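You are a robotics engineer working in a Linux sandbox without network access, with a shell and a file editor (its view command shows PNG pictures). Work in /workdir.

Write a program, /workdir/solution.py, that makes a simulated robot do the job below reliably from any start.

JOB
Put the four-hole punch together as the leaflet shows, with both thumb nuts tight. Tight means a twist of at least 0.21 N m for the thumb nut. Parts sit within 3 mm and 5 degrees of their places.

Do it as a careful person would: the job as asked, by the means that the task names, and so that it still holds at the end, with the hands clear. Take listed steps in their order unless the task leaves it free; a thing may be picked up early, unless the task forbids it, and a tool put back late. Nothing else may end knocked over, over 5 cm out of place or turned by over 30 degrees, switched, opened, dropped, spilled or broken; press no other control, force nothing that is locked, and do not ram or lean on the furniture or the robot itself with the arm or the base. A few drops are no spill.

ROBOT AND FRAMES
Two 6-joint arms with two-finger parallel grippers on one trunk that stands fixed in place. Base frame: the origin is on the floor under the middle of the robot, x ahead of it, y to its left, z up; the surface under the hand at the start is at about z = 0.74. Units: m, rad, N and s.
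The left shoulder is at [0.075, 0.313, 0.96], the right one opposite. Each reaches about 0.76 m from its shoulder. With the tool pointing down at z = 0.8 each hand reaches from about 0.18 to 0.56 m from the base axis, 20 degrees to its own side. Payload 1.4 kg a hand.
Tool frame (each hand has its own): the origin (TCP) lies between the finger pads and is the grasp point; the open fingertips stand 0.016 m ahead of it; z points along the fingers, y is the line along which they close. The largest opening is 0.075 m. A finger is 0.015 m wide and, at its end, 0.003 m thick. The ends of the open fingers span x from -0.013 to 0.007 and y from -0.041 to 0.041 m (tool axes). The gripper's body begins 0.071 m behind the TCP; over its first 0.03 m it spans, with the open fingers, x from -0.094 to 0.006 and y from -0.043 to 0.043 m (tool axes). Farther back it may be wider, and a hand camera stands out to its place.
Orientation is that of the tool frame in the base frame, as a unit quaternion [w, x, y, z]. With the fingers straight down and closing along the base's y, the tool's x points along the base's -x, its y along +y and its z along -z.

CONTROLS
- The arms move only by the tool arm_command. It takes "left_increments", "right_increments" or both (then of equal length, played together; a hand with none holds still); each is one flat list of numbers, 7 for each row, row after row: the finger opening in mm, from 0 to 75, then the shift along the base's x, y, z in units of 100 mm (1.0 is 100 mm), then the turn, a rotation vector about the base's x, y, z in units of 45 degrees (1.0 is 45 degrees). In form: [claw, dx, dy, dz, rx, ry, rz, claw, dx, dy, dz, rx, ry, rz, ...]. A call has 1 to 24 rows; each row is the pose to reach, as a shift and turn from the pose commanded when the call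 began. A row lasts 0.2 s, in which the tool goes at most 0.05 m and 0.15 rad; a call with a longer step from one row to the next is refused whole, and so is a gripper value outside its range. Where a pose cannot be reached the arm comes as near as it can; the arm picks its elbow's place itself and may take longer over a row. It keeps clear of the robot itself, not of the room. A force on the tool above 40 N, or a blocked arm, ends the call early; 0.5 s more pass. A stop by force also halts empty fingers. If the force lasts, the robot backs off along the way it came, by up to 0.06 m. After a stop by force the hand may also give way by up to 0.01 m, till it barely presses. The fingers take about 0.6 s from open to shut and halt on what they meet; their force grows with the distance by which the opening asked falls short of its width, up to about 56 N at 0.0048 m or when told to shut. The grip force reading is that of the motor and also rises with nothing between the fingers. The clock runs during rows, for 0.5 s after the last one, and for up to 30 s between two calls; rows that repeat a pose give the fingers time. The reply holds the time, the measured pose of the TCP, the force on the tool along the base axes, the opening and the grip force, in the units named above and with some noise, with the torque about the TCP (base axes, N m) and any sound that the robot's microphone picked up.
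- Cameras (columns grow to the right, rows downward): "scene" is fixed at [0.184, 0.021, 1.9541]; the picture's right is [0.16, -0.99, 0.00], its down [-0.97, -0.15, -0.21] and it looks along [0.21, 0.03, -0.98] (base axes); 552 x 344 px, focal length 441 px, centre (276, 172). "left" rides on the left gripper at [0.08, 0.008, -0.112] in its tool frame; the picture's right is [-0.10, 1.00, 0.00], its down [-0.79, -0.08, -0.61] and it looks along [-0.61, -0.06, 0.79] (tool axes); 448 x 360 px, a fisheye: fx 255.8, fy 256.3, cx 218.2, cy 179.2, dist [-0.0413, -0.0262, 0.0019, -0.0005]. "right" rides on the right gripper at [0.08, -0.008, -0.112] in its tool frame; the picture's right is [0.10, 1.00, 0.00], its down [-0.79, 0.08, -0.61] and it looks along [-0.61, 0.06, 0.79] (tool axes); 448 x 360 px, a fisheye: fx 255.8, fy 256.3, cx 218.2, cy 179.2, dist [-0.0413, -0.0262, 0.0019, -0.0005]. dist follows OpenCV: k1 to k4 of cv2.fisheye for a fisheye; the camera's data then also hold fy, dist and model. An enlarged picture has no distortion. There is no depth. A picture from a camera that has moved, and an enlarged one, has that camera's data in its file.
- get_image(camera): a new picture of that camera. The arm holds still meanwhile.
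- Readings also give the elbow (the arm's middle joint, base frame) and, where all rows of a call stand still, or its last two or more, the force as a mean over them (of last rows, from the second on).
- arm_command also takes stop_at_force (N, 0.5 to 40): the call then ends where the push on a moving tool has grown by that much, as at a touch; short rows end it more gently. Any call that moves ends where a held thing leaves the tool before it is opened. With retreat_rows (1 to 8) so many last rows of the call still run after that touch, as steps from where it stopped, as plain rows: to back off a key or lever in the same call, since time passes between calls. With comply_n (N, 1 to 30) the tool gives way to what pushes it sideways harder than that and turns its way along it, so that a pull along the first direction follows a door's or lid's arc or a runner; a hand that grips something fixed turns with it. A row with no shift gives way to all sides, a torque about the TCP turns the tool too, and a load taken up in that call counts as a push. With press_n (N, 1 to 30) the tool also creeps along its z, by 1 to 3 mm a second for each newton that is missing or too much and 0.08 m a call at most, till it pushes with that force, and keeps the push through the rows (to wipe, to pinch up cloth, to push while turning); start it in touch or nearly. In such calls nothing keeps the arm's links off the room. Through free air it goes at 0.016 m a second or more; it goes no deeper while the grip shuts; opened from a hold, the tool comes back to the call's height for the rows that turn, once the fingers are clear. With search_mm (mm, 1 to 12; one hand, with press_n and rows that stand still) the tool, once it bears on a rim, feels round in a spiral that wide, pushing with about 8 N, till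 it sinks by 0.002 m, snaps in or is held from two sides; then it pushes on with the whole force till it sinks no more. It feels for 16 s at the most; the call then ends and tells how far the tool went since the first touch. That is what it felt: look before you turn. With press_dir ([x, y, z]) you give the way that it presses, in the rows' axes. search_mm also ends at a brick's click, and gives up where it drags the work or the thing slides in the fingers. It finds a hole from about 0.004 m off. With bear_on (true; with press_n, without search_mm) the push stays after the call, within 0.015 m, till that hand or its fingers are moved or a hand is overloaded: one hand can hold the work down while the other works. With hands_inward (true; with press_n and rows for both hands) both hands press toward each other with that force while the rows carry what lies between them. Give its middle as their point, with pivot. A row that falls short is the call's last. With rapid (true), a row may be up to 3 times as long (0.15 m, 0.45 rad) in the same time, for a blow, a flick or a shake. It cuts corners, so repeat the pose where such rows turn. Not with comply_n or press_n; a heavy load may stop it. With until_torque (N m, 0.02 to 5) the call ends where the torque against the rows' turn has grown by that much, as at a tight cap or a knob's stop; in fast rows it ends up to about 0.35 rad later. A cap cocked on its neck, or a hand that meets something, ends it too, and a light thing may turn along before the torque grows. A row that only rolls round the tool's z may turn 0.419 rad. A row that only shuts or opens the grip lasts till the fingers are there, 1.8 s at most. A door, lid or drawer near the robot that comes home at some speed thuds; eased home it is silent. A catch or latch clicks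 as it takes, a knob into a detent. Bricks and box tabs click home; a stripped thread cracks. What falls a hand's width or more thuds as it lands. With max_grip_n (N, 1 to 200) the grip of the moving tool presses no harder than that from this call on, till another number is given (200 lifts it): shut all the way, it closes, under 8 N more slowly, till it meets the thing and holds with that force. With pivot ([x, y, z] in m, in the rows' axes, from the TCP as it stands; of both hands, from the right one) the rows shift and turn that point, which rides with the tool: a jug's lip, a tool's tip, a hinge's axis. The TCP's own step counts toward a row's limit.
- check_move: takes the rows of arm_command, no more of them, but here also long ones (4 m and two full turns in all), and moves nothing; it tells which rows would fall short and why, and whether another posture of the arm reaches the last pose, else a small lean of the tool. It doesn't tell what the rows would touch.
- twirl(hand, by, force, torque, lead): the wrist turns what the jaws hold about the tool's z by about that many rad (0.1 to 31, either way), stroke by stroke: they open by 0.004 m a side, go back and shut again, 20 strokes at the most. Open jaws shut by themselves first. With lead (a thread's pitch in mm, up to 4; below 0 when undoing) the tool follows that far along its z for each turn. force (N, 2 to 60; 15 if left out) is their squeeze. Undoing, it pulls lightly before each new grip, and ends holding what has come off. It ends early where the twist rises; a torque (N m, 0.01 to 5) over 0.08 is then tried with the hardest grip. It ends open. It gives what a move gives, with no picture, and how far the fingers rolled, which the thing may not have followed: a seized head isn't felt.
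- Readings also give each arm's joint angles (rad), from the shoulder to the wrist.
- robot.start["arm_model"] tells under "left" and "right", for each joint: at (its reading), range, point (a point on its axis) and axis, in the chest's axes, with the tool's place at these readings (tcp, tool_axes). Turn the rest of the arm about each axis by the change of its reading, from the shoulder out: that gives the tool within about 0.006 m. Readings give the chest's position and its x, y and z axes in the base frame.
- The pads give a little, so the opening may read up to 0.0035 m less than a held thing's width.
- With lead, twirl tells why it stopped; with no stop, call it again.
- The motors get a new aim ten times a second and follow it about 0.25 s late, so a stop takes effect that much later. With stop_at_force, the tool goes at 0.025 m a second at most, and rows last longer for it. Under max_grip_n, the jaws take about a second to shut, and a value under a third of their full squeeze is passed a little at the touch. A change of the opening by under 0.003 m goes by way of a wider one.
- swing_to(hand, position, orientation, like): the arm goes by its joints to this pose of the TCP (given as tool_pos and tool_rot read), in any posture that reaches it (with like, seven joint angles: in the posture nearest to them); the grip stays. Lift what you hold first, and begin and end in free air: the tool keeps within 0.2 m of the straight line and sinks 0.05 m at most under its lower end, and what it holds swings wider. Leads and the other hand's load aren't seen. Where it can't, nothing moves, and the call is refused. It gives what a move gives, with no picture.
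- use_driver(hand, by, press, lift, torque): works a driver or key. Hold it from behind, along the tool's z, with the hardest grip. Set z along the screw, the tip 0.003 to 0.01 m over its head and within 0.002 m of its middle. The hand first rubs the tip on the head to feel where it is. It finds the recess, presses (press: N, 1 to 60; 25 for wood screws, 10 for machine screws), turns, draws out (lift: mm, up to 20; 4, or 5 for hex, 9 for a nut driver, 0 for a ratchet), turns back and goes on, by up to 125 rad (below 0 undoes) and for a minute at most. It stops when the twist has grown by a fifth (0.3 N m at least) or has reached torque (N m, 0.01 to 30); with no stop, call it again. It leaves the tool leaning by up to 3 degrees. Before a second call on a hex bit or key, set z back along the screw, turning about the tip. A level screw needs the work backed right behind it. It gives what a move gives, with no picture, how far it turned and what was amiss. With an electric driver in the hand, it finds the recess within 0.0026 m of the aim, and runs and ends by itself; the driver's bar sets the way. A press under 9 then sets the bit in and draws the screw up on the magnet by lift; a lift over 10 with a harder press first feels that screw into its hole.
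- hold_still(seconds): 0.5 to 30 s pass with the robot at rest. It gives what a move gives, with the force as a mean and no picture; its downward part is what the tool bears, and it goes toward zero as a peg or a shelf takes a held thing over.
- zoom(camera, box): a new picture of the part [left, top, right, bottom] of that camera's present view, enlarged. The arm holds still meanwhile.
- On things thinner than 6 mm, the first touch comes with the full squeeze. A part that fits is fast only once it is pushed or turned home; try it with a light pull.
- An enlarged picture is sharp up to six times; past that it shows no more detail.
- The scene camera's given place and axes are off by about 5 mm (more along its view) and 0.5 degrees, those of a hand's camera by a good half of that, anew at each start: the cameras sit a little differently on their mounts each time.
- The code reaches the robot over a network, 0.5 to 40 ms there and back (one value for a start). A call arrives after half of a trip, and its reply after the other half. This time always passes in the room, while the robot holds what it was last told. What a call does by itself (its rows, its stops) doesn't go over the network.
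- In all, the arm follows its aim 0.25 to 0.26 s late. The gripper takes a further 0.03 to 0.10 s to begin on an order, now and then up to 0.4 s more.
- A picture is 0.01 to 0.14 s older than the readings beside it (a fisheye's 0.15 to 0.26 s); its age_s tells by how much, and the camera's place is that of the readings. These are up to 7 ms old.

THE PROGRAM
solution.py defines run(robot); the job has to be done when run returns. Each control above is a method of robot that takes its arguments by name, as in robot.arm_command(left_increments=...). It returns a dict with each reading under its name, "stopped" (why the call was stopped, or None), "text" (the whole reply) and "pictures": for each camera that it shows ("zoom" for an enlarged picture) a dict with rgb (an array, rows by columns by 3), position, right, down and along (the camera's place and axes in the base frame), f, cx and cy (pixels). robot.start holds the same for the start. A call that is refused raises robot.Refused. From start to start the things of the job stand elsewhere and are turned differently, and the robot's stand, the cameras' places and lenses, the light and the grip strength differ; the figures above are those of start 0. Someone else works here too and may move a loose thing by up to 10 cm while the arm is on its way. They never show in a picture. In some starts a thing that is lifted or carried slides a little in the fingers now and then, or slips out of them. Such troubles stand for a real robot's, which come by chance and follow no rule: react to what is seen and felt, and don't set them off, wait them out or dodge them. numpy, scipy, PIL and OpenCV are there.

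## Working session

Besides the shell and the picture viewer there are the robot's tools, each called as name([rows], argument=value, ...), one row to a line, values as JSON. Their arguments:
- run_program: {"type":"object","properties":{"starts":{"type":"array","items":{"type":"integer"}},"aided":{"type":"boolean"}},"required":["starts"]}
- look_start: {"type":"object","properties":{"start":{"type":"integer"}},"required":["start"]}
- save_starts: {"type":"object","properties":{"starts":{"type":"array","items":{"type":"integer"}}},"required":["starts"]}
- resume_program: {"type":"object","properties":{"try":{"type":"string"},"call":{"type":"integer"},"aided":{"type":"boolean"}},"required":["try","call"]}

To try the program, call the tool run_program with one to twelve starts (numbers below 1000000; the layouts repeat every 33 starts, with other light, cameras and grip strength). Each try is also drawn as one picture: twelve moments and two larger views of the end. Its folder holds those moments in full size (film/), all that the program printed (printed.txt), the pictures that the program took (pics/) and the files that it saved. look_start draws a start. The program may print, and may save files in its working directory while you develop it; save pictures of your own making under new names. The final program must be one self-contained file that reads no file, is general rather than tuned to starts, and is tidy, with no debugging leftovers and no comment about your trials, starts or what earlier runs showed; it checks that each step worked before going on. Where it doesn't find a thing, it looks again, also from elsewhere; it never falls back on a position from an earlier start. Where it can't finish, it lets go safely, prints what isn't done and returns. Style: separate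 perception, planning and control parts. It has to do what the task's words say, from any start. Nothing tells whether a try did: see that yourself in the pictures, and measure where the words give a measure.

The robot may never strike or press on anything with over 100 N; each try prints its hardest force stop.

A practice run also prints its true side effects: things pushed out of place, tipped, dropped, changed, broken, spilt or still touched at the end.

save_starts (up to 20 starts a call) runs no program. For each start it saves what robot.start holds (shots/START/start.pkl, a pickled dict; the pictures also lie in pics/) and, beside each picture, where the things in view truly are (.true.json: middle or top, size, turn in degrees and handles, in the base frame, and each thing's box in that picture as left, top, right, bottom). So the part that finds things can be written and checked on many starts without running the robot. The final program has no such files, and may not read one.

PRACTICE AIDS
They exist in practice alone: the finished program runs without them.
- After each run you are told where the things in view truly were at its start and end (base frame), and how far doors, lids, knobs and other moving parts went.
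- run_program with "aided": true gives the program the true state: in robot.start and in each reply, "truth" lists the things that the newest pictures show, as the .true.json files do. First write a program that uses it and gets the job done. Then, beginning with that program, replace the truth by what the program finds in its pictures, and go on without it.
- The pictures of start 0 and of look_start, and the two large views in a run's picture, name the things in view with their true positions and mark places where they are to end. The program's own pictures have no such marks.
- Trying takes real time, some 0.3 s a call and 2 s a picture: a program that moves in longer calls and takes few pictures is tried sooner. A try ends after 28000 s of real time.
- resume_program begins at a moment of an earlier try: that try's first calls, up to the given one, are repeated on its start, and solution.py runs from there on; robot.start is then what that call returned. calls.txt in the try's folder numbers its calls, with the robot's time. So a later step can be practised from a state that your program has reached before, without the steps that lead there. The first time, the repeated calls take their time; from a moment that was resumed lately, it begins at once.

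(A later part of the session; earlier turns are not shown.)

```bash
cd /workdir; cat src/i_handling.py
```

```text
from h_scene import *  #DBG


# =============================================================================
# The job: taking a part up and fitting it
# =============================================================================

@dataclass(frozen=True)
class Step:
    """A step of the leaflet: where along the base its parts go, and how high their lower faces then lie.

    A part first meets its seat at the depth above that.  If it doesn't go over the studs, its seat is
    shallow, and it first touches a face beside it: so far along and across the punch, and so high.
    """

    kind: Kind
    spots: tuple
    level: float
    depth: float
    beside: tuple = ()

    def seat(self, base, spot):
        """A seat's pose, given the pose of the base."""
        return base @ shift([spot * MM, 0, self.level])


STEPS = (Step(DIE, HOLES, 11 * MM, 7 * MM, (13, 0, 7)),
         Step(BED, (0,), 18 * MM, 48 * MM),
         Step(COLLAR, STUDS, 28 * MM, 38 * MM),
         Step(GUIDE, (0,), 40 * MM, 26 * MM),
         Step(NUT, STUDS, 56 * MM, 10 * MM),
         Step(SPRING, HOLES, 53 * MM, 3 * MM, (11, 0, 3)),
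         Step(PIN, HOLES, 42 * MM, 11 * MM, (21, 0, 14)),
         Step(HANDLE, (0,), 85 * MM, 6 * MM, (0, 7, 6)))


class Missing(Setback):
    """A part isn't where it was thought to be."""


class Misfit(Setback):
    """The punch isn't where it was thought to be, or doesn't take a part."""


class Handling:
    """One arm's dealings with one part, from taking it up to letting it go."""

    def __init__(self, scene, arm, thing):
        self.scene, self.arm, self.thing, self.kind = scene, arm, thing, thing.kind
        self.others = scene.besides(thing)
        self.relief = Relief(self.others)
        self.held = None

    @property
    def carried(self):
        """The held part where it now is."""
        return Thing(self.kind, self.arm.tool @ self.held.place)

    @property
    def holding(self):
        return self.arm.grip == 0 and -6 * MM < self.arm.opening - self.kind.width < 1.5 * MM

    def opening_at(self, tool):
        return opening_for(self.arm.model, self.relief, tool, self.kind)

    def approach(self, tool):
        """Look at the part on the way down to a tool pose, and return that pose for where the part truly is."""
        arm, thing = self.arm, self.thing
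        width = 75 * MM if self.kind.small else 0.4
        arm.travel(raised(tool, 0.1), Relief(self.scene.things), grip=OPEN)
        shots = [arm.look(thing.middle, width)]
        hover = next(height for height in np.arange(HOVER, 0.11, 0.01) if height > 0.09 or Relief(
            self.scene.things).room(arm.model, raised(tool, height)[None], OPEN)[0] > 2 * MM)
        arm.glide(raised(tool, hover), 0.12)
        shots.append(arm.look(thing.middle, width))
        keep('pre', shots, kind=self.kind.name, place=thing.place)  #DBG
        place = (small_part_closely if self.kind.small else bar_closely)(views_of(shots), thing, self.others)
        show('pre', views_of(shots), [Thing(self.kind, thing.place if place is None else place)])  #DBG
        if place is None:
            if not self.scene.doubts(thing):
                raise Missing(f"the {self.kind.name} has gone from its place", thing)
            return tool
        motion = place @ inverse(thing.place)
        log(' delta', twist_between(thing.place, place) * 1e3, truth_near(Thing(self.kind, place)))  #DBG
        thing.place = place
        if np.linalg.norm(turn_vector(motion)) > 0.2:
            raise Setback(f"the {self.kind.name} lies differently")
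        return motion @ tool

    def take(self, tool):
        """Grip the part and lift it."""
        arm = self.arm
        opening = self.opening_at(tool)
        tool = self.approach(tool)
        arm.glide(raised(tool, 25 * MM), settle=True, grip=opening)
        arm.land(tool, 0.05)
        arm.set_grip(0)
        log(' closed', arm.opening, arm.reading('gripper_force'), 'miss', twist_between(arm.tool, tool) * 1e3)  #DBG
        if not self.holding:
            raise Missing(f"the fingers missed the {self.kind.name}", self.thing)
        self.held = Thing(self.kind, inverse(arm.tool) @ self.thing.place)
        self.held.place[1, 3] -= self.held.bulk[1]
        arm.burden = self.kind.weight
        arm.rise(30 * MM)
        self.look_in_hand()

    def rake(self, stroke):
        """Draw the part along with the shut fingertips."""
        arm = self.arm
        tool = self.approach(stroke.tool)
        arm.set_grip(0)
        arm.glide(raised(tool, 20 * MM), settle=True)
        arm.land(tool)
        arm.land(shift(stroke.way) @ tool, 0.03)
        log(' raked', stroke.way * 1e3, twist_between(arm.goal, arm.tool) * 1e3, arm.reading('wrist_force'))  #DBG
        self.thing.place = shift(40 * MM * unit(stroke.way)) @ self.thing.place
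        arm.land(raised(shift(-6 * MM * unit(stroke.way)) @ arm.goal, 12 * MM))
        arm.rise(HOVER)

    def look_in_hand(self):
        """See how the part sits in the fingers."""
        if not self.holding:
            raise Setback(f"the {self.kind.name} has slipped from the fingers")
        width = 2.2 * max(self.kind.width, 0.6 * self.kind.shape.height) + 10 * MM if self.kind.small else 0.3
        shot = self.arm.look(self.carried.middle, width)
        keep('held', [shot], kind=self.kind.name, place=self.held.place)  #DBG
        fit = pose_in_hand(shot, self.held)
        log(' held', self.held.middle * 1e3, twist_between(self.held.place, fit.place) * 1e3, '%.2f' % fit.share, truth_near(Thing(self.kind, shot.tool @ fit.place)))  #DBG
        if fit.share > 0.4:
            self.held.place = fit.place

    def tool_for(self, station):
        cost, tool = setting_down(self.arm.model, self.relief, self.held, station)
        if np.isinf(cost):
            raise Setback(f"the {self.kind.name} can't be put down as it is held")
        return tool

    def bring(self, tool):
        """Carry the part to a tool pose."""
        self.arm.travel(tool, self.relief, self.held, settle=not self.kind.small)
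        if not self.kind.small:
            self.arm.balance()

    def let_go(self):
        self.thing.place, self.held = self.carried.place, None
        self.arm.release(self.opening_at(self.arm.goal))
        self.arm.rise(HOVER)

    def put_aside(self, station):
        """Set the part down on the table."""
        self.bring(raised(self.tool_for(station), 25 * MM))
        self.look_in_hand()
        tool = self.tool_for(station)
        self.arm.glide(raised(tool, 8 * MM), settle=self.kind is PIN)
        self.arm.land(raised(tool, -3 * MM), 0.025, 1.0)
        self.let_go()
        self.thing.place = min(station.place @ symmetries(self.kind),
                               key=lambda place: np.linalg.norm(twist_between(place, self.thing.place)))

    def give_up(self):
        """Put the part on the table if it is still held, and lift the empty hand."""
        arm = self.arm
        if self.held and self.holding:
            arm.rise(max(0, TABLE + 95 * MM - self.carried.corners[:, 2].min()), 0.04)
            self.look_in_hand()
            station = Planner([arm.model], self.thing, self.others, self.scene.bare).way_out(arm.model, self.held)
            if station is None:
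                raise Unfinished(f"there is no room to put the {self.kind.name} down")
            self.put_aside(station)
            return
        if self.held:
            log(' lost at', self.carried.middle * 1e3, 'from', self.thing.middle * 1e3, 'opening', arm.opening)  #DBG
            self.thing.place, self.held = resting(self.carried, self.others), None
        arm.release(min(OPEN, max(arm.grip, self.kind.width + 8 * MM)))
        arm.rise(max(0, TABLE + 0.13 - arm.goal[2, 3]))


class Checking:
    """One arm looks at the punch, and at a part that belongs on one of its seats."""

    def __init__(self, scene, arm, thing, step, spot):
        self.scene, self.arm, self.thing, self.step, self.spot = scene, arm, thing, step, spot
        self.kind = step.kind
        self.punch = as_one([part for part in scene.punch if part is not thing])

    @property
    def seat(self):
        return self.step.seat(self.punch.place, self.spot)

    def look_at_punch(self, point, width, reach, hiding=(), with_parts=()):
        """See where the punch lies from here; return the shot, or None if the punch isn't seen."""
        shot = self.arm.look(point, width)
        spread = [0.005, 0.005, 1.5 * reach, reach, reach, 0.003]
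        keep('ref', [shot], kind=self.kind.name, place=self.punch.place, hiding=[(t.kind.name, t.place) for t in hiding], punch=[(t.kind.name, t.place) for t in self.scene.punch if t is not self.thing])  #DBG
        fit = locate(shot.views(), as_one([self.punch, *with_parts]).shape, self.punch.place, spread, reach, hiding)
        show('ref', shot.views(), [Thing(self.punch.kind, fit.place)] + list(hiding), '%.2f' % fit.share)  #DBG
        log(' ref %.2f %.0f' % (fit.share, fit.length * 1e3), twist_between(self.seat, self.step.seat(fit.place, self.spot)) * 1e3, 'sd', np.sqrt(np.diag(np.linalg.inv(fit.information + np.diag(1 / np.square(spread))))) * 1e3)  #DBG
        if fit.share < 0.45:
            return None
        self.punch.place = fit.place
        return shot

    def view_from_here(self):
        """The views of the seat, with their cameras placed in the punch's frame.

        A close view may show little of the punch but its long edges, so a small part helps to place it.
        """
        part = Thing(self.kind, self.seat)
        if self.kind.small:
            shot = self.look_at_punch(part.middle, 0.14, 7 * MM, with_parts=[part])
        else:
            shot = self.look_at_punch(part.middle, 0.4, 7 * MM, hiding=[part])
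        return [view.moved(inverse(self.punch.place)) for view in shot.views()] if shot else []

    def next_lookout(self, views):
        eyes = [carry(self.punch.place, view.eye) for view in views]
        return lookout(self.arm.model, Relief(self.scene.things), self.arm.goal, Thing(self.kind, self.seat),
                       self.seat[:3, 1], eyes)

    def part_in(self, views):
        """The part as the views show it in the punch's frame, whether it sits, and how well it is seen."""
        seated = Thing(self.kind, self.step.seat(pose(), self.spot))
        heights = np.arange(-28 * MM if self.kind is PIN else 0, self.step.depth + 3 * MM, 2 * MM)
        fit = on_or_off_seat(views, seated, [Thing(self.punch.kind, pose())], heights)
        part = Thing(self.kind, fit.place)
        dump('done%04d' % (DBG['n'] + 1), dict(views=[(v.rgb, v.focal, v.centre, v.camera, v.masked) for v in views], kind=self.kind.name, spot=self.spot, punch=[(t.kind.name, inverse(self.scene.base.place) @ t.place) for t in self.scene.punch if t is not self.thing], truth=DBG['robot'].truth)); n = show('done', views, [part], '%.2f' % fit.share)  #DBG
        log(' done', self.kind.name, n, len(views), '%.2f' % fit.share, twist_between(seated.place, fit.place) * 1e3, sits_like(part, seated), truth_near(Thing(self.kind, self.punch.place @ fit.place)))  #DBG
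        return part, sits_like(part, seated), fit.share

    def check(self, views):
        """Make sure that the part lies on its seat, by views from two sides, and from a third if in doubt."""
        part, sits, share = None, False, 0.0
        for _ in range(3):
            cost, tool = self.next_lookout(views)
            if np.isfinite(cost):
                self.arm.travel(tool, Relief(self.scene.things), grip=OPEN)
                views = views + self.view_from_here()
            if len(views) > 1:
                part, sits, share = self.part_in(views)
                if len(views) > 2 or (sits and share > 0.57):
                    break
        if not views:
            raise Misfit("the punch isn't seen")
        if share < 0.4:
            raise Missing(f"the {self.kind.name} isn't seen on its seat", self.thing)
        if sits:
            return
        self.thing.place = self.punch.place @ part.place
        raise Setback(f"the {self.kind.name} doesn't sit right")


class Fitting(Checking):
    """Brings a held part onto its seat."""

    # For each try: by how much the aim lies farther from the camera, and the radius, push and drag of the rubbing.
    TRIES = ((0, 5 * MM, 3.0, 1.5), (2 * MM, 6 * MM, 3.5, 2.2), (-2 * MM, 4 * MM, 3.0, 0.8),
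             (-3 * MM, 8 * MM, 3.5, 2.0), (3 * MM, 7 * MM, 4.5, 3.5))
    PLAY = 1.5 * MM

    def __init__(self, handling, step, spot):
        super().__init__(handling.scene, handling.arm, handling.thing, step, spot)
        self.handling = handling
        self.on_studs = not step.beside

    @property
    def clear(self):
        """The height over the seat at which the part is clear of everything."""
        return 37 * MM if self.kind is PIN else self.step.depth

    @property
    def inside(self):
        """The height over the seat below which the part has surely found its way in."""
        return self.step.depth - 8 * MM if self.on_studs else 0.6 * self.step.depth

    @property
    def sight_line(self):
        return unit(self.seat[:3, 3] - (self.arm.goal @ self.arm.model.mount)[:3, 3])

    def find_punch(self, point, width):
        """Look for the punch with the part in hand, more widely if need be."""
        hiding = [self.handling.carried]
        if not any(self.look_at_punch(point, scale * width, scale * 7 * MM, hiding) for scale in (1, 2)):
            raise Misfit("the punch isn't seen")

    def seated_pose(self, now):
        """The part's pose on its seat that takes the least turn from a present one."""
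        if not self.kind.small:
            return min(self.seat @ symmetries(self.kind), key=lambda place: np.abs(twist_between(place, now)).sum())
        flipped = now[2, 2] < 0
        upright = rotation_onto(now[:3, 2], -UP if flipped else UP) @ now[:3, :3]
        return pose(upright, self.seat[:3, 3] + flipped * self.kind.shape.height * UP)

    def tool(self):
        """The tool pose that puts the part on its seat."""
        held = self.handling.held.place
        return self.seated_pose(self.arm.goal @ held) @ inverse(held)

    def heights(self, part):
        """How far the part's two ends are above its seat, in the order of the studs."""
        ends = part.shape.middle + np.outer(STUDS, [not self.kind.small, 0, 0]) * MM
        ends = carry(inverse(self.seat) @ part.place, ends)
        return ends[ends[:, 0].argsort(), 2] - part.shape.middle[2]

    def gaps(self):
        """How far the held part's ends still are above its seat; a bar may have swung in the fingers."""
        if not (self.kind.small and self.handling.holding):
            self.handling.look_in_hand()
        log('  gap', self.heights(self.handling.carried) * 1e3, rel(self.arm, self.tool(), self.handling.held), self.arm.reading('wrist_force'))  #DBG
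        return self.heights(self.handling.carried)

    def to_one_side(self, tool, along, across):
        """A tool pose shifted along and across the punch, to the side with more room; inward if both have it."""
        ways = np.outer([-1, 1] if self.spot > 0 else [1, -1], self.seat[:3, :2] @ [along, across])
        return roomiest(self.arm.model, self.handling.relief, shift(ways) @ tool, self.handling.held)

    def arrive(self):
        """Bring the part over its seat; a bar, which would hide it, stops beside it first."""
        handling, seat = self.handling, self.seat
        hover = raised(handling.tool_for(Station(seat)), self.clear + 20 * MM)
        if self.kind.small:
            handling.bring(hover)
            return
        aside = self.to_one_side(hover, 0, 0.1)
        handling.bring(aside)
        self.find_punch(seat[:3, 3] + 0.1 * (aside - hover)[:3, 3], 0.3)
        self.arm.glide(raised(self.tool(), self.clear + 15 * MM), 0.12)

    def line_up(self):
        self.handling.look_in_hand()
        point = self.seat[:3, 3] + self.step.depth * UP
        if self.kind.small:
            self.find_punch(point, 0.16)
        elif self.kind is not BED:
            self.look_at_punch(point, 0.3, 2 * MM, [self.handling.carried])

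    def sound(self):
        """Touch the face beside the seat with the part, and put the seat where that shows it to be.

        A single picture errs mostly along its line of sight, so the seat moves partly along that.
        """
        arm, (along, across, height) = self.arm, np.multiply(self.step.beside, MM)
        touch = self.to_one_side(raised(self.tool(), height), along, across)
        above = max(self.clear, height) - height + 9 * MM
        arm.follow(np.concatenate([line(arm.goal, raised(touch, above)),
                                   line(raised(touch, above), raised(touch, 8 * MM))]), 0.08)
        for beyond in (6 * MM, 11 * MM):
            arm.land(raised(touch, -beyond), 0.025)
            misses = self.gaps() - height
            if misses.mean() > 3.5 * MM - beyond:
                break
        else:
            raise Misfit(f"the {self.kind.name} finds nothing beside its seat")
        arm.glide(raised(touch, misses.mean() + above))
        ray = self.sight_line
        slide = (misses.mean() + self.PLAY) * ray[2] / (ray[2] ** 2 + 0.8) * ray[:2] * self.kind.small
        log('  sound', misses * 1e3, 'ray', ray * 100, 'slide', slide * 1e3)  #DBG
        lean = -np.diff(misses)[0] / np.ptp(STUDS) / MM * self.seat[:3, 1]
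        motion = twisted(self.seat, np.r_[lean, slide, misses.mean()]) @ inverse(self.seat)
        self.punch.place = motion @ self.punch.place

    def below(self, height):
        """The tool pose straight under or over the present one that has the part so high over its seat."""
        tool, held = self.tool(), self.handling.held
        drift = self.handling.carried.middle - carry(tool @ held.place, held.shape.middle)
        return shift(np.r_[0.8 * drift[:2], height]) @ tool

    def sink(self):
        """Follow the part down for as long as it goes, and return the height of its upper end.

        Where it catches on the way down its studs, it is wiggled ever more widely.
        """
        top, stalls, stuck = self.gaps().max(), 0, 0
        stride = 16 * MM if self.kind.small else 9 * MM
        lowest = -9 * MM if self.kind is PIN else -3 * MM
        while lowest + 5 * MM < top < self.step.depth - 3 * MM:
            goal = self.below(max(top - stride, lowest))
            if self.on_studs:
                self.arm.wiggle(goal, (2 + 0.8 * stuck) * MM, 0.5, 23 if stuck else 0)
            else:
                self.arm.land(goal, 0.03, 0.5)
            before, top = top, self.gaps().max()
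            stuck = stuck + 1 if before - top < 3 * MM else 0
            stalls += stuck > 0
            if stuck and not (self.on_studs and 5 * MM < top < self.inside and stalls < 7 and stuck < 5):
                break
        return top

    def find_way_in(self, farther, radius, press, drag):
        """Lower the part, and rub it about if it doesn't drop in at once; True once it is in its seat."""
        arm, depth = self.arm, self.step.depth
        home = shift(farther * unit(self.sight_line * [1, 1, 0])) @ self.tool()
        arm.glide(raised(home, self.clear + 6 * MM), settle=True)
        log('  settled', rel(arm, self.tool(), self.handling.held))  #DBG
        if self.kind is PIN:
            radius *= 0.6
            arm.land(raised(home, self.clear - 7 * MM), 0.02)
            if self.gaps().max() > self.clear - 3.5 * MM:
                return False
        arm.land(raised(home, depth - 7 * MM), 0.025, 0.5)
        top = self.sink()
        if top > self.inside:
            touch = raised(home, np.clip(top, depth - 6 * MM, depth + 6 * MM) if self.on_studs else depth)
            arm.feel(touch, self.handling.carried.middle, radius, press, drag, 0 if self.kind.small else 0.03)
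            arm.land(self.below(min(top, depth + 6 * MM) - 7 * MM), 0.02, 0.5)
            top = self.sink()
        if self.kind is PIN and top < -5.5 * MM:
            raise Misfit("the pin finds no spring to rest on")
        return top < (7 * MM if self.on_studs else self.inside)

    def fit(self):
        self.arrive()
        for way in self.TRIES:
            self.line_up()
            if not self.on_studs:
                self.sound()
            if self.find_way_in(*way):
                self.handling.let_go()
                return
            self.arm.glide(self.below(self.clear + 20 * MM))
        self.arm.model.failures.append(self.tool())
        raise Misfit(f"the {self.kind.name} doesn't go into its seat")
```

```bash
cd /workdir; cat src/g_arm.py src/j_nuts.py
```

```text
from f_plan import *  #DBG


# =============================================================================
# Control: one arm
# =============================================================================

class Setback(Exception):
    """Something went wrong that another try may put right."""


class Stopped(Setback):
    """The robot ended a move early."""


def picture_pose(picture):
    """The pose of a picture's camera as the robot gives it."""
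    left, _, right = np.linalg.svd(np.array([picture["right"], picture["down"], picture["along"]], float).T)
    return pose(left @ right, picture["position"])


class Arm:
    """Moves one arm by true poses, and takes pictures with its camera."""

    ROW_SHIFT, ROW_TURN, ROWS = 45 * MM, 0.13, 24
    DITHER = np.array([0.6, 0.7, -0.8, 1.0, 0.8, 0.8])
    FULL_GRIP = 200
    SLACK = np.array([0.0055, 0.0065, 0.0065, 0.008, 0.008, 0.006])
    STIFFNESS = np.array([80.0, 80.0, 80.0, 10.0, 10.0, 10.0])

    def __init__(self, robot, side):
        self.robot, self.side = robot, side
        self.reply = robot.start
        self.lens = robot.start["pictures"][side]
        self.kinematics = Kinematics(robot.start["arm_model"][side], robot.start["chest position"])
        self.given_mount = inverse(self.read) @ picture_pose(self.lens)
        self.model = ArmModel(self.kinematics, self.given_mount)
        self.outward = np.sign(self.kinematics.shoulder[1])
        self.rest = pose(tool_rotation(1.45 * self.outward, 0), [0.1, 0.6 * self.outward, 1.0])
        self.aim, self.goal, self.grip = self.read, self.tool, OPEN
        self.burden, self.trim, self.adrift = 0.0, np.zeros(6), False

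    def reading(self, name):
        return self.reply[f"{self.side}_{name}"]

    @property
    def read(self):
        rotation = Rotation.from_quat(self.reading("tool_rot"), scalar_first=True)
        return pose(rotation.as_matrix(), self.reading("tool_pos"))

    @property
    def tool(self):
        return self.model.true(self.read)

    @property
    def opening(self):
        return self.reading("gripper_width")

    # -- moving ---------------------------------------------------------------

    def aims(self, tools, push=np.zeros(3), extra=0.0):
        """What to command so that the soft joints stand at true tool poses and exert a push.

        The extra is added to the joints' angles.
        """
        postures = self.model.posture(tools)
        torques = self.kinematics.jacobian(postures)[..., 3:] @ (push + self.burden * UP)[..., None]
        postures = postures + torques[..., 0] / self.STIFFNESS + self.trim + extra
        return self.kinematics.forward(self.kinematics.allowed(postures))

    def call(self, control, **arguments):
        try:
            self.reply = control(**arguments)
        except self.robot.Refused as refusal:
            raise Setback(f"the {self.side} arm's move was refused: {refusal}") from refusal
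        short = "out of reach" in self.reply["text"]
        if short or self.reply["stopped"]:
            self.aim, self.goal, self.adrift = self.read, self.tool, self.adrift or short
            raise Stopped(f"the {self.side} arm was stopped: {self.reply['stopped'] or 'a pose is out of reach'}")

    def play(self, aims, goal, grip=None, **options):
        """Run rows through aims that lead to a true pose."""
        self.grip = self.grip if grip is None else grip
        for first in range(0, len(aims), self.ROWS):
            chunk = np.asarray(aims[first:first + self.ROWS])
            twists = twist_between(self.aim, chunk)
            rows = np.c_[np.full(len(chunk), self.grip / MM), twists[:, 3:] * 10, twists[:, :3] * 4 / np.pi]
            self.call(self.robot.arm_command, **{f"{self.side}_increments": rows.ravel().tolist()}, **options)
            self.aim = chunk[-1]
        self.goal = goal

    def swing(self, goal):
        """Go by the joints to a true pose; this also tells the robot afresh where the aim is."""
        aim = self.aims(goal)
        quaternion = Rotation.from_matrix(aim[:3, :3]).as_quat(scalar_first=True)
        self.call(self.robot.swing_to, hand=self.side, position=aim[:3, 3].tolist(), orientation=quaternion.tolist(),
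                  like=self.kinematics.readings(self.kinematics.backward(aim)).tolist())
        self.aim, self.goal, self.adrift = aim, goal, False

    def paced(self, path, speed):
        """Rows along a dense path of aims that start and end gently."""
        path = np.concatenate([self.aim[None], path])
        twists = twist_between(path[:-1], path[1:])
        step = min(self.ROW_SHIFT, 0.2 * speed)
        cost = np.maximum(np.linalg.norm(twists[:, 3:], axis=1) / step,
                          np.linalg.norm(twists[:, :3], axis=1) / self.ROW_TURN)
        way = np.r_[0, np.cumsum(cost + 1e-9)]
        pace = np.ones(int(np.ceil(way[-1])) + 1)
        pace[[0, -1]] = 0.5
        marks = np.cumsum(pace) / pace.sum() * way[-1]
        index = np.clip(np.searchsorted(way, marks) - 1, 0, len(twists) - 1)
        part = (marks - way[index]) / (way[index + 1] - way[index])
        return twisted(path[index], twists[index] * part[:, None])

    def follow(self, path, speed=0.15, grip=None, settle=False, press=0.0, **options):
        """Move along a dense path of true poses, pressing down with a force, and come to rest.

        To settle, every joint is rocked ever less about its aim, so that friction leaves it there.
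        """
        rocking = 0.015 * np.repeat((-1.0) ** np.arange(8) * np.linspace(1, 0.25, 8), 2) if settle else [0.0]
        rest = self.aims(path[-1], -press * UP, np.outer(np.r_[rocking, 0.0], self.DITHER))
        self.play(np.concatenate([self.paced(self.aims(path, -press * UP), speed), rest]), path[-1], grip, **options)

    def glide(self, goal, speed=0.08, **options):
        """Move straight to a true pose."""
        self.follow(line(self.goal, goal), speed, **options)

    def rise(self, height, speed=0.08, **options):
        self.glide(raised(self.goal, height), speed, **options)

    def trace(self, tools, pushes=np.zeros(3), **options):
        """Go through true poses, one in each row, aiming ahead by what the joints' friction keeps back."""
        postures = self.kinematics.allowed(self.model.posture(np.concatenate([self.goal[None], tools])))
        lead = self.SLACK * np.clip(np.gradient(postures, axis=0)[1:] / 5e-4, -1, 1)
        aims = self.aims(tools, pushes, lead)
        self.play(np.concatenate([aims, aims[-1:]]), tools[-1], **options)

    def land(self, goal, speed=0.04, press=0.0):
        """Move straight and closely to a true pose nearby, ending with a push."""
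        twist = twist_between(self.goal, goal)
        rows = 2 + int(max(np.linalg.norm(twist[3:]) / (0.2 * speed), np.linalg.norm(twist[:3]) / 0.05))
        parts = np.arange(1, rows + 1)[:, None] / rows
        self.trace(twisted(self.goal, parts * twist), -press * parts ** 3 * UP)

    def travel(self, goal, relief, load=None, **options):
        """Go over everything on the table to a true pose; the load is a part at its pose in the tool frame."""
        points = [Gripper.finger_skin(OPEN), Gripper.body_skin(self.model.mount)]
        if load:
            points.append(carry(load.place, load.shape.skin))
        path = route(self.model, relief, self.goal, goal, np.vstack(points))
        self.follow(path, 0.17 if load else 0.22, **options)
        lag = self.kinematics.backward(self.aim) - self.kinematics.backward(self.read)
        if self.adrift or np.abs(lag).max() > 0.12:
            log('DESYNC', twist_between(self.aim, self.read) * 1e3, self.kinematics.backward(self.aim), self.kinematics.backward(self.read))  #DBG
            self.swing(goal)

    def park(self, relief):
        if np.linalg.norm(self.goal[:3, 3] - self.rest[:3, 3]) > 0.08:
            self.travel(self.rest, relief)

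    def pause(self, seconds=0.5):
        self.reply = self.robot.hold_still(seconds=seconds)

    def set_grip(self, grip, **options):
        self.play([self.aim], self.goal, grip, **options)

    def balance(self):
        """Make up for what a load still draws the settled joints off their aim."""
        miss = self.kinematics.allowed(self.model.posture(self.goal)) - self.kinematics.backward(self.read)
        log('balance', miss * 1e3, 'weight', self.burden + miss[1:4] * self.STIFFNESS[1:4] / self.kinematics.jacobian(self.model.posture(self.goal))[1:4, 5])  #DBG
        self.trim = self.trim + miss.clip(-0.05, 0.05)

    def feel(self, touch, pivot, radius, press, drag, swing=0.0, rows=47):
        """Rub a held part on its seat in a widening spiral, so that it drops in.

        The tool pose of the first touch is given; the part also swings about the upright through the pivot.
        The push leans ahead by the drag that the rubbing is expected to meet.
        """
        row = np.arange(rows)
        size = np.clip(np.minimum((row + 1) / (rows - 4), (rows - 2 - row) / 3), 0, 1)
        shifts = radius * size[:, None] * about(2, row * 2 * np.pi / 9)[..., 0]
        turns = shift(pivot) @ pose(about(2, swing * size * np.sin(row * 2 * np.pi / 5.6))) @ shift(-pivot)
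        drags = drag * unit(np.gradient(shifts, axis=0)) * (size > 0)[:, None]
        self.trace(shift(shifts) @ turns @ touch, drags - press * UP)

    def wiggle(self, goal, size, press, rows=0):
        """Move slowly down to a true pose, to and fro in ever new directions, so that a sliding part doesn't catch."""
        twist = twist_between(self.goal, goal)
        rows = max(rows, 4 + int(np.linalg.norm(twist[3:]) / (1.3 * MM)))
        row = np.arange(1, rows + 1)
        sizes = size * np.sin(row * 2 * np.pi / 5) * (row < rows - 1)
        shifts = sizes[:, None] * about(2, 0.15 * row - goal[2, 3] / (6 * MM))[..., 0]
        parts = np.minimum(row * 1.3 * MM / np.linalg.norm(twist[3:]), 1)
        self.trace(shift(shifts) @ twisted(self.goal, parts[:, None] * twist), -press * UP)

    def release(self, opening):
        """Take all strain off the joints where they stand, and open the fingers."""
        self.burden, self.trim = 0.0, np.zeros(6)
        self.glide(self.tool, 0.05)
        self.set_grip(opening, max_grip_n=self.FULL_GRIP)

    # -- looking --------------------------------------------------------------

    def zoom(self, box):
        return self.robot.zoom(camera=self.side, box=[float(edge) for edge in box])["pictures"]["zoom"]

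    def shoot(self, boxes):
        pictures = [self.zoom(box) for box in boxes]
        read = picture_pose(pictures[-1]) @ inverse(self.given_mount)
        if np.abs(self.kinematics.backward(self.aim) - self.kinematics.backward(read) - self.trim).max() > 0.03: log('LAG', (self.kinematics.backward(self.aim) - self.kinematics.backward(read)) * 1e3, 'elbow %.2f' % self.kinematics.backward(self.aim)[2])  #DBG
        return Shot(self.model, self.kinematics.backward(read), self.opening, pictures)

    def box_around(self, point, width):
        """The square of the fisheye picture that takes in so wide a field around a point."""
        x, y, z = carry(inverse(self.tool @ self.model.mount), point)
        angle = min(np.arctan2(np.hypot(x, y), z), 1.2)
        bent = angle * np.polyval(np.r_[self.lens["dist"][::-1], 1], angle ** 2)
        middle = np.array([self.lens["cx"], self.lens["cy"]]) + self.lens["f"] * bent * unit(np.array([x, y]))
        size = np.array(np.shape(self.lens["rgb"])[1::-1])
        half = np.clip(self.lens["f"] * np.arctan2(width / 2, np.linalg.norm([x, y, z])), 38, 140)
        middle = np.clip(middle, half, size - half)
        return np.r_[middle - half, middle + half]

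    def look(self, point, width):
        return self.shoot([self.box_around(point, width)])

    def pose_at(self, bearing, radius, height, yaw, pitch):
        """A tool pose given from the shoulder, with angles counted toward the arm's own side."""
        x, y, _ = self.kinematics.shoulder + radius * about(2, self.outward * bearing)[:, 0]
        return pose(tool_rotation(self.outward * (bearing + yaw), pitch), [x, y, height])
from i_handling import *  #DBG


class Screwing(Fitting):
    """Starts a thumb nut on its stud, runs it down stroke by stroke, and tightens it."""

    LEAD = 1.25 * MM
    LEAST_TURNS, MOST_TURNS = 4.0, 11.0
    WIDE = NUT.width + 16 * MM
    LIGHT_GRIP = 15
    # The joints' friction adds up to 0.1 N m to the twist that is read.
    AIMED_TWIST, LEAST_TWIST = 0.42, 0.34

    def __init__(self, handling, step, spot):
        super().__init__(handling, step, spot)
        self.tools, self.axis, self.turns = None, None, 0.0

    def stroke(self, tool):
        """The poses that a tool pose takes on the widest stroke about the stud, a quarter radian apart."""
        point = self.seat[:3, 3]
        first, last = widest_stroke(self.arm.model, self.handling.relief, tool, point, self.WIDE)
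        if first - last < 1.2 or angle_between(tool[:3, 2], -UP) > 0.38:
            raise Setback("the thumb nut can't be turned as it is held")
        angles = np.linspace(first, last, 2 + int((first - last) / 0.25))
        return raised(spun(tool, point, angles), (angles - first) / (2 * np.pi) * self.LEAD)

    def arrive(self):
        tool = self.stroke(self.handling.tool_for(Station(self.seat)))[0]
        self.handling.bring(raised(tool, self.clear + 20 * MM))

    def note(self, text):  #DBG
        a = self.arm; log('  nut', text, 'open %.1f' % (a.opening * 1e3), 'grip', a.reading('gripper_force'), 'moment', a.reading('moment'), 'tcp', (a.tool[:3, 3] - self.seat[:3, 3]) * 1e3, 'yaw %.1f' % np.degrees(yaw_of(a.tool)))  #DBG

    def start_thread(self):
        """Set the nut on the stud and turn it until a light pull no longer lifts it.

        Returns the stroke at a height at which the fingers hold the nut all the way down and clear the guide bar.
        """
        arm, depth = self.arm, self.step.depth
        for attempt, (farther, radius, press, drag) in enumerate(self.TRIES[:4]):
            self.line_up()
            stroke = self.stroke(self.tool())
            tools = shift(farther * unit(self.sight_line * [1, 1, 0]) + (depth - 3 * MM) * UP) @ stroke
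            arm.follow(raised(tools[:1], 9 * MM), settle=True)
            arm.land(tools[0], 0.02, 1.5)
            self.note('landed')  #DBG
            if attempt:
                arm.feel(raised(tools[0], 3 * MM), self.seat[:3, 3], 0.7 * radius, press, drag, rows=23)
                self.note('felt')  #DBG
            arm.trace(np.concatenate([line(a, b)[[4, 9]] for a, b in zip(tools, tools[1:])]), -2.0 * UP)
            self.note('turned %d' % len(tools))  #DBG
            before = arm.tool
            arm.land(raised(before, 9 * MM), 0.02)
            self.note('pulled')  #DBG
            if arm.tool[2, 3] - before[2, 3] < 3.5 * MM:
                arm.land(before)
                face = (before @ self.handling.held.place)[2, 3]
                tips = carry(before, Gripper.finger_skin(NUT.width))[:, 2].min() - face
                log('  nut h %.1f' % (tips * 1e3))  #DBG
                return raised(stroke, before[2, 3] - stroke[-1, 2, 3] + 3.2 * MM - tips)
            arm.rise(17 * MM)
            arm.follow(raised(tools[::-1], 23 * MM))
        raise Misfit("the thumb nut doesn't take on its thread")

    def turn_back(self, force):
        """Let the nut go, and grip it again at the start of a stroke."""
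        arm, tools = self.arm, self.tools
        arm.release(self.WIDE)
        now = np.linalg.norm(twist_between(arm.goal, tools), axis=1).argmin()
        arm.play(arm.aims(np.concatenate([tools[now::-1], tools[:1]])), tools[0], rapid=True)
        arm.set_grip(0, max_grip_n=force)
        if not self.handling.holding:
            self.note('missed')  #DBG
            self.tools = raised(tools, 2 * MM if arm.opening > NUT.width else -2 * MM)
            raise Setback("the fingers missed the thumb nut on its stud")

    def run_down(self):
        """Turn the nut through a stroke with a light grip; False if the twist rose on the way."""
        self.turn_back(self.LIGHT_GRIP)
        try:
            self.arm.play(self.arm.aims(self.tools[1:]), self.tools[-1], rapid=True, until_torque=0.2)
        except Stopped:
            self.note('stopped')  #DBG
            return False
        self.note('stroke')  #DBG
        self.turns += np.linalg.norm(twist_between(self.tools[:-1], self.tools[1:])[:, :3], axis=1).sum() / (2 * np.pi)
        return True

    def tighten(self):
        """Turn the nut in small steps with the hardest grip; True once the twist shows that it is tight."""
        arm, twists = self.arm, []
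        self.turn_back(arm.FULL_GRIP)
        for tool in spun(self.tools[0], self.axis, -0.04 * np.arange(1, 26)):
            arm.play([arm.aims(tool)] * 2, tool)
            twists.append(arm.reading("moment")[2])
            if twists[-1] > self.AIMED_TWIST:
                break
        log('  twists', twists); self.note('tight')  #DBG
        return twists[-1] > self.AIMED_TWIST or np.mean(twists[-3:]) > self.LEAST_TWIST

    def screw_down(self):
        """Turn the nut stroke by stroke until it is tight, and lift the hand off it.

        If it comes tight far too soon, the fingers may have caught the guide bar, so they go on a little higher.
        """
        tight, setbacks, lifts = False, 0, 0
        while not tight and setbacks < 8:
            try:
                if self.turns > self.MOST_TURNS or not self.run_down():
                    tight = self.tighten()
                    setbacks += not tight
            except Setback as setback:  #DBG
                log('  nut setback', setback.args[0]); setbacks += 1  #DBG
            except Setback:
                setbacks += 1
            if tight and self.turns < self.LEAST_TURNS and lifts < 2:
                self.tools, tight, lifts = raised(self.tools, 2 * MM), False, lifts + 1
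        log('  nut turns %.1f' % self.turns)  #DBG
        self.arm.release(self.WIDE)
        self.arm.rise(HOVER)
        if not tight:
            raise Unfinished("a thumb nut doesn't come tight")

    def fit(self):
        self.arrive()
        self.tools = self.start_thread()
        self.axis = self.seat[:3, 3]
        self.thing.place, self.handling.held = self.seat, None
        self.screw_down()

    def check(self, views):
        """A nut that is seen to stand high is turned on; if it still isn't seen to be down, that is reported."""
        for last in (False, False, True):
            try:
                return super().check(views)
            except Setback as doubt:
                log('DOUBT', doubt.args[0])  #DBG
                if last:
                    return self.scene.remarks.append(doubt.args[0])
            self.tools, self.turns = raised(self.tools, 1.5 * MM), self.LEAST_TURNS
            self.arm.travel(raised(self.tools[0], HOVER), Relief(self.scene.things), grip=OPEN)
            self.arm.glide(self.tools[0], grip=self.WIDE)
            self.screw_down()
            views = self.view_from_here()
```

```bash
cd /workdir; cat src/f_plan.py
```

```text
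from e_scene import *  #DBG


# =============================================================================
# Planning: room for the hand, grasps, moves and routes
# =============================================================================

OPEN = 75 * MM
HOVER = 45 * MM
HAND_OUTLINE = np.vstack([Gripper.finger_skin(OPEN)[::3], Gripper.BODY.skin[::5], Gripper.BODY.pieces[0]])


def trunk_gap(read):
    """How far the open hand stays in front of the trunk at each tool pose, as the robot reckons it."""
    flat = read.reshape(-1, 4, 4)
    gaps = np.full(len(flat), 1.0)
    near = np.flatnonzero(flat[:, 0, 3] < 0.4)
    x, y, z = np.moveaxis(flat[near, :3, :3] @ HAND_OUTLINE.T + flat[near, :3, 3:], 1, 0)
    (_, front), (_, side), (bottom, top) = TRUNK.shape.boxes[0]
    level = (np.abs(y) < side + 12 * MM) & (z > TABLE + bottom - 12 * MM) & (z < TABLE + top + 12 * MM)
    gaps[near] = np.where(level, x - front, 1.0).min(1)
    return gaps.reshape(read.shape[:-2])


def strain(model, tools):
    """A cost for how near each tool pose takes the arm to its limits, and the hand to the trunk."""
    kinematics, posture = model.kinematics, model.posture(tools)
    spare = np.minimum(posture - kinematics.low, kinematics.high - posture) - 0.03
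    spare[..., 2] = np.minimum(spare[..., 2], (posture[..., 2] - kinematics.LEAST_ELBOW + 0.04) / 3)
    costs = np.where((spare > 0).all(-1), (0.1 / np.maximum(spare, 0.004)).sum(-1) ** 1.5 / 3, np.inf)
    return costs + np.interp(trunk_gap(kinematics.forward(posture)) / MM, [4, 12, 22], [20, 4, 0], left=np.inf)


def ill_luck(model, tools):
    """A cost for tool poses that are like those at which this arm has failed."""
    costs = np.zeros(len(tools))
    for failed in model.failures:
        twists = twist_between(failed, tools) / np.repeat([0.5, 30 * MM], 3)
        costs += 5 * np.exp(-np.square(twists).sum(1))
    return costs


def rate(model, relief, tools, kind):
    """The cost of gripping or letting go of a part at each tool pose; infinite where that can't be done."""
    flat = tools.reshape(-1, 4, 4)
    costs = np.full(len(flat), np.inf)
    some = np.flatnonzero(flat[:, 2, 2] < -0.15)
    if len(some):
        costs[some] = strain(model, flat[some]) + 0.3 * strain(model, raised(flat[some], HOVER))
    some = np.flatnonzero(np.isfinite(costs))
    for first in range(0, len(some), 300):
        batch = some[first:first + 300]
        room = relief.room(model, flat[batch], kind.width + 4 * MM)
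        costs[batch] += np.interp(room / MM, [0, 2, 4, 6, 10], [12, 4, 1.5, 0.6, 0], left=np.inf)
        costs[batch] += 6 * relief.blocks_view(model, flat[batch], HOVER) + ill_luck(model, flat[batch])
    return costs.reshape(tools.shape[:-2])


def awkwardness(tools, ratings, kind):
    """A cost for fitting a part with a leaning hand, and for having little room to turn a nut."""
    lean = angle_between(tools[..., :3, 2], -UP)
    if kind is not NUT:
        return (lean / 0.3) ** 2
    share = np.isfinite(ratings).mean(1, keepdims=True)
    return np.where(lean < 0.3, (lean / 0.1) ** 2 + 40 * (0.55 - share).clip(0), np.inf)


def opening_for(model, relief, tool, kind):
    """An opening that shares the room at a tool pose between the fingers' insides and outsides."""
    return min(OPEN, kind.width + 5 * MM + max(0, relief.room(model, tool[None], kind.width + 4 * MM)[0]))


@cache
def symmetries(kind):
    """The motions that leave a part looking the same."""
    middle = shift(kind.shape.middle)
    if not kind.small:
        return middle @ pose(about(2, np.pi * np.arange(1 + kind.reversible))) @ inverse(middle)
    spins = pose(about(2, np.radians(np.arange(0, 360, 12))))
    flip = middle @ pose(about(0, np.pi)) @ inverse(middle)
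    return np.concatenate([spins, flip @ spins]) if kind.reversible else spins


SLANT_STEP = np.radians(7.5)


@cache
def grasps(kind):
    """Tool poses in a part's frame, in the order of their slant about the closing line, and a cost for each.

    A pin whose head hides its shank from the hand's camera doesn't show how it leans.
    """
    count = 7 if not kind.small else 12 if kind.reversible else 24
    poses, costs = [], []
    offsets = [0] if kind.small else np.array([0, -15, 15, -30, 30]) * MM
    for yaw, offset in itertools.product([0] if kind.small else [0, np.pi], offsets):
        for slant in np.arange(-count, count + 1) * SLANT_STEP:
            rotation = tool_rotation(yaw, slant)
            sine, cosine = abs(np.sin(slant)), abs(np.cos(slant))
            pad = 16 * MM - (5.5 - 6.5 * cosine) / sine * MM if kind.small and sine > 0.75 else 9 * MM
            corners = (np.array([(-7 * MM, 0, 16 * MM - pad), (6 * MM, 0, 16 * MM - pad)]) @ rotation.T)[:, 2]
            upright = abs(slant) < np.pi / 2 + 0.01
            height = kind.grip - corners.min() if upright else kind.shape.height - 2.5 * MM - corners.max()
            poses.append(pose(rotation, [offset, kind.shape.middle[1], height]) @ shift([0, 0, -pad]))
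            end_on = kind is PIN and angle_between(carry(poses[-1], Gripper.EYE) - kind.grip * UP, UP) < 0.27
            costs.append(min(slant ** 2, 1.5) + (offset / (12 * MM)) ** 2 + 25 * end_on)
    return np.array(poses), np.array(costs)


@dataclass
class Station:
    """A pose at which a part is taken up or put down, and by how much it may lean when let go."""

    place: np.ndarray
    slack: float = 0.0
    final: bool = False


@dataclass
class Move:
    """One arm takes a part up at a tool pose and brings it to a station."""

    model: ArmModel
    tool: np.ndarray
    station: Station
    cost: float


@dataclass
class Stroke:
    """One arm draws a part along with its fingertips, from a tool pose and by a way."""

    model: ArmModel
    tool: np.ndarray
    way: np.ndarray
    cost: float


class Planner:
    """Finds the cheapest way to bring a part to one of its places, by way of the table if need be."""

    RELAY_COST = 5.0

    def __init__(self, models, thing, others, bare):
        self.models, self.thing, self.kind = models, thing, thing.kind
        self.relief = Relief(others)
        self.bare = bare
        self.grasps, self.grasp_costs = grasps(self.kind)
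        self._ratings = {}
        # A lying part may be seen a little too low, which would leave the fingertips no room under it.
        sunk = self.relief.depths(thing.place[None], thing.shape.skin)[0, 0]
        lying = self.kind.small and abs(thing.place[2, 2]) < 0.5
        self.start = Station(raised(thing.place, sunk if lying and 0 < sunk < 5 * MM else 0.0))

    def tools(self, station):
        return station.place @ symmetries(self.kind)[:, None] @ self.grasps

    def ratings(self, station):
        """The cost for each arm, symmetry and grasp at a station."""
        key = station.place.tobytes()
        if key not in self._ratings:
            tools = self.tools(station)
            self._ratings[key] = np.array([rate(model, self.relief, tools, self.kind) for model in self.models])
            if station.final:
                self._ratings[key] = 2 * self._ratings[key] + awkwardness(tools, self._ratings[key], self.kind)
        return self._ratings[key]

    def taking(self, station):
        return self.ratings(station).min(1) + self.grasp_costs

    def leaving(self, station):
        costs = self.ratings(station).min(1)
        steps = np.arange(-int(station.slack / SLANT_STEP), int(station.slack / SLANT_STEP) + 1)
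        return ndimage.grey_erosion(costs, structure=-2.0 * steps[None] ** 2, mode="nearest")

    def free_spots(self, radius, most):
        """Well spread points on the bare table, around the middle, with that much free room."""
        chart = self.relief.chart
        taken = (self.relief.layers[0].reshape(chart.shape) > TABLE + MM) | ~self.bare
        room = cv2.distanceTransform(np.uint8(~taken), cv2.DIST_L2, 3).ravel() * chart.cell
        cells = np.flatnonzero(room > radius)
        points = chart.point(cells)
        merit = np.minimum(room[cells], radius + 30 * MM) - 0.12 * np.linalg.norm(points - [0.35, 0], axis=1)
        spots = []
        while len(spots) < most and np.isfinite(merit).any():
            spots.append(points[merit.argmax()])
            merit[np.linalg.norm(points - spots[-1], axis=1) < 70 * MM] = -np.inf
        return spots

    def standing_relays(self):
        slack = {PIN: 0, SPRING: SLANT_STEP}.get(self.kind, 2 * SLANT_STEP)
        return [Station(on_table(*spot, 0), slack + 1e-6) for spot in self.free_spots(35 * MM, 24)]

    def lying_relays(self):
        lean = pose(about(1, np.radians(82 if self.kind is PIN else 90))) @ shift(-self.kind.shape.middle)
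        lean = raised(lean, -carry(lean, self.kind.shape.corners)[:, 2].min())
        return [Station(on_table(*spot, yaw) @ lean, 3 * SLANT_STEP + 1e-6)
                for spot in self.free_spots(55 * MM, 6) for yaw in np.arange(6) * np.pi / 3]

    def bar_relays(self):
        places = on_table(*grid(np.arange(0.24, 0.6, 0.015), np.arange(-0.3, 0.31, 0.03),
                                np.radians(np.arange(0, 180 if self.kind.reversible else 360, 15))).T)
        skin = self.kind.shape.skin[self.kind.shape.skin[:, 2] == 0]
        places = places[self.relief.depths(places, skin)[4] < MM]
        ends = self.relief.chart.pixels(rotate(places[:, None], self.kind.shape.bounds) + places[:, None, :3, 3])
        ends = np.clip(ends.round().astype(int), 0, np.array(self.bare.shape[::-1]) - 1)
        places = places[self.bare[ends[..., 1], ends[..., 0]].all(1)]
        return [Station(place) for place in places[::1 + len(places) // 120]]

    def cheapest(self, goals, relays):
        start, stations = self.start, relays + goals
        taking = np.array([self.taking(station) for station in [start] + relays])
        leaving = np.array([self.leaving(station) for station in stations])
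        moves = (taking[:, None] + leaving[None]).min((2, 3))
        to_go = np.r_[np.full(len(relays), np.inf), np.zeros(len(goals))]
        for _ in range(3):
            to_go[:len(relays)] = (moves[1:] + to_go).min(1) + self.RELAY_COST * (3 if self.kind is PIN else 1)
        best = (moves[0] + to_go).argmin()
        arm, grasp = np.unravel_index((taking[0] + leaving[best]).argmin(), leaving[best].shape)
        tool = self.tools(start)[self.ratings(start)[arm, :, grasp].argmin(), grasp]
        return Move(self.models[arm], tool, stations[best], moves[0, best] + to_go[best])

    def first_move(self, goals):
        """The first move on the cheapest way to a goal; None if there is no way."""
        relays = []
        move = self.cheapest(goals, relays)
        for more, tolerable in self.relay_choices():
            if move.cost > tolerable and np.isfinite(self.taking(self.start)).any():
                relays += more()
                move = self.cheapest(goals, relays)
        return move if np.isfinite(move.cost) else None

    def relay_choices(self):
        """Ways to put the part down in between, each with the cost from which it is worth a thought."""
        return ((self.standing_relays, 12), (self.lying_relays, 40)) if self.kind.small else ((self.bar_relays, 14),)

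    def way_out(self, model, held):
        """The handiest station on the table for a part that is held at a pose in the tool frame."""
        for more, _ in self.relay_choices():
            stations = more()
            costs = [setting_down(model, self.relief, held, station)[0] + 0.1 * rank * self.kind.small
                     for rank, station in enumerate(stations)]
            if np.isfinite(costs).any():
                return stations[np.argmin(costs)]
        return None

    def rakes(self, yaw):
        """Tool poses from which the shut fingertips draw the part away from a yaw, and a cost for each.

        The tips either reach behind the part, or dip into its top.
        """
        middle, corners, ahead = self.thing.middle, self.thing.corners, about(2, yaw)[:, 0]
        pitches, rolls = np.radians(grid(np.arange(0, 61, 5), [-90, -70, -45, 0, 45, 70, 90])).T
        rotations = tool_rotation(yaw, pitches) @ about(2, rolls)
        fingers = rotate(rotations[:, None], Gripper.finger_skin(0))
        tips = fingers[np.arange(len(fingers)), fingers[..., 2].argmin(1)]
        top = np.r_[middle[:2], corners[:, 2].max()]
        sunk = min(9 * MM, np.ptp(corners[:, 2]) - 3.5 * MM)
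        beyond = ((corners - middle) @ ahead).max() + 5 * MM + sunk * np.tan(pitches)
        points = np.vstack([top - sunk * UP + np.outer(beyond, ahead) - tips, top - 3 * MM * UP + 2 * MM * ahead - tips])
        return pose(np.concatenate([rotations] * 2), points), np.r_[pitches, pitches + 8]

    def raking(self):
        """A stroke that draws a part which no grasp reaches to a better place."""
        strokes = []
        for yaw, model in itertools.product(np.radians(np.arange(0, 360, 10)), self.models):
            way = -45 * MM * about(2, yaw)[:, 0]
            after = Station(shift(way) @ self.start.place)
            tools, costs = self.rakes(yaw)
            costs = costs + strain(model, tools) + strain(model, shift(way) @ tools) + ill_luck(model, tools)
            if np.isinf(costs.min()) or self.relief.depths(after.place[None], self.kind.shape.skin)[0, 0] > 3 * MM:
                continue
            for part in (0, 0.5, 1):
                costs[self.relief.room(model, shift(part * way) @ tools, 0) < 2 * MM] = np.inf
            if np.isfinite(costs.min()):
                strokes.append(Stroke(model, tools[costs.argmin()], way, costs.min() + min(self.taking(after).min(), 60)))
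        return min(strokes, key=lambda stroke: stroke.cost, default=None)


def setting_down(model, relief, held, station):
    """The cost and the best tool pose for putting a part, held at a pose in the tool frame, down at a station."""
    steps = np.arange(-int(station.slack / 0.04), int(station.slack / 0.04) + 1) * 0.04
    hinge = unit(held.place[1, :3])
    leans = pose(turn(np.outer(steps, hinge)))
    places = station.place @ symmetries(held.kind)[:, None] @ leans
    lowest = (places[..., 2, :3] @ held.shape.corners.T).min(-1) + places[..., 2, 3]
    places = raised(places, carry(station.place, held.shape.corners)[:, 2].min() - lowest)
    tools = places @ inverse(held.place)
    costs = rate(model, relief, raised(tools, 5 * MM), held.kind) + 2 * (steps / SLANT_STEP) ** 2
    return costs.min(), tools.reshape(-1, 4, 4)[costs.argmin()]


def roomiest(model, relief, tools, load):
    """Of some tool poses, the first that has the most room for the arm, the hand and its load."""
    hand = relief.room(model, tools, load.kind.width)
    touching = relief.depths(raised(tools @ load.place, 8 * MM), load.shape.skin)[2] > 0
    costs = np.minimum(strain(model, tools), 50) + 100 * touching + 100 * (hand < 0) + 300 * (6 * MM - hand).clip(0)
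    return tools[(costs + 0.5 * np.arange(len(tools))).argmin()]


def spun(tool, point, angles):
    """A pose turned about the upright through a point."""
    return shift(point) @ pose(about(2, angles)) @ shift(-point) @ tool


def widest_stroke(model, relief, tool, point, opening):
    """The first and last angle of the longest clockwise turn that the hand can make about a point."""
    angles = np.radians(np.arange(360, -360, -5))
    tools = spun(tool, point, angles)
    runs, count = ndimage.label((strain(model, tools) < 4) & (relief.room(model, tools, opening) >= 0))
    if not count:
        return 0.0, 0.0
    return angles[runs == 1 + np.bincount(runs)[1:].argmax()][[0, -1]]


def lookout(model, relief, now, part, across, seen_from):
    """The cost and the best tool pose for a look at a part: from a new side, and if it can be, across the punch."""
    standoff = 55 * MM + part.shape.height / 2 if part.kind.small else 0.13
    rotations = tool_rotation(*grid(np.radians(np.arange(0, 360, 10)), np.radians([-10, 0, 10, 20, 30, 40])).T)
    tools = pose(rotations, part.middle) @ shift([0, 0, -standoff])
    rays = unit(part.middle - (tools @ model.mount)[:, :3, 3])
    costs = strain(model, tools) + 0.7 * np.abs(model.posture(tools) - model.posture(now)).max(1)
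    costs += (3 if part.kind.small else 6) * (0.8 - np.abs(rays @ across)).clip(0)
    for eye in seen_from:
        costs += 100 * (0.5 - angle_between(rays, part.middle - eye)).clip(0)
    costs[relief.room(model, tools, OPEN) < 10 * MM] = np.inf
    return costs.min(), tools[costs.argmin()]


def route(model, relief, start, end, points):
    """A dense path that takes the points, given in the tool frame, up over everything and down again."""
    first, last = model.kinematics.allowed(model.posture(np.array([start, end])))
    parts = np.linspace(0, 1, 50)[:, None]
    middle = (first + last) / 2
    tucked = np.r_[middle[0], 0.55, 1.25, 0.9, 0, middle[5]]
    options = []
    for pull in (0, 0.5, 1):
        path = model.from_posture(first + parts * (last - first) + pull * np.sin(np.pi * parts) * (tucked - middle))
        lowest = (path[:, 2, :3] @ points.T).min(1) + path[:, 2, 3]
        need = np.maximum(relief.depths(path, points)[-1] + 22 * MM, TABLE + 70 * MM - lowest).clip(0)
        lift = ndimage.uniform_filter1d(ndimage.maximum_filter1d(need, 15), 9)
        path = raised(path, lift)
        options.append((lift.max() + 0.04 * pull + 0.02 * np.isinf(strain(model, path)).sum(), len(options), path))
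    path = min(options)[2]
    return np.concatenate([line(start, path[0]), path, line(path[-1], end)])


def line(start, end):
    return twisted(start, np.linspace(0, 1, 11)[1:, None] * twist_between(start, end))
```

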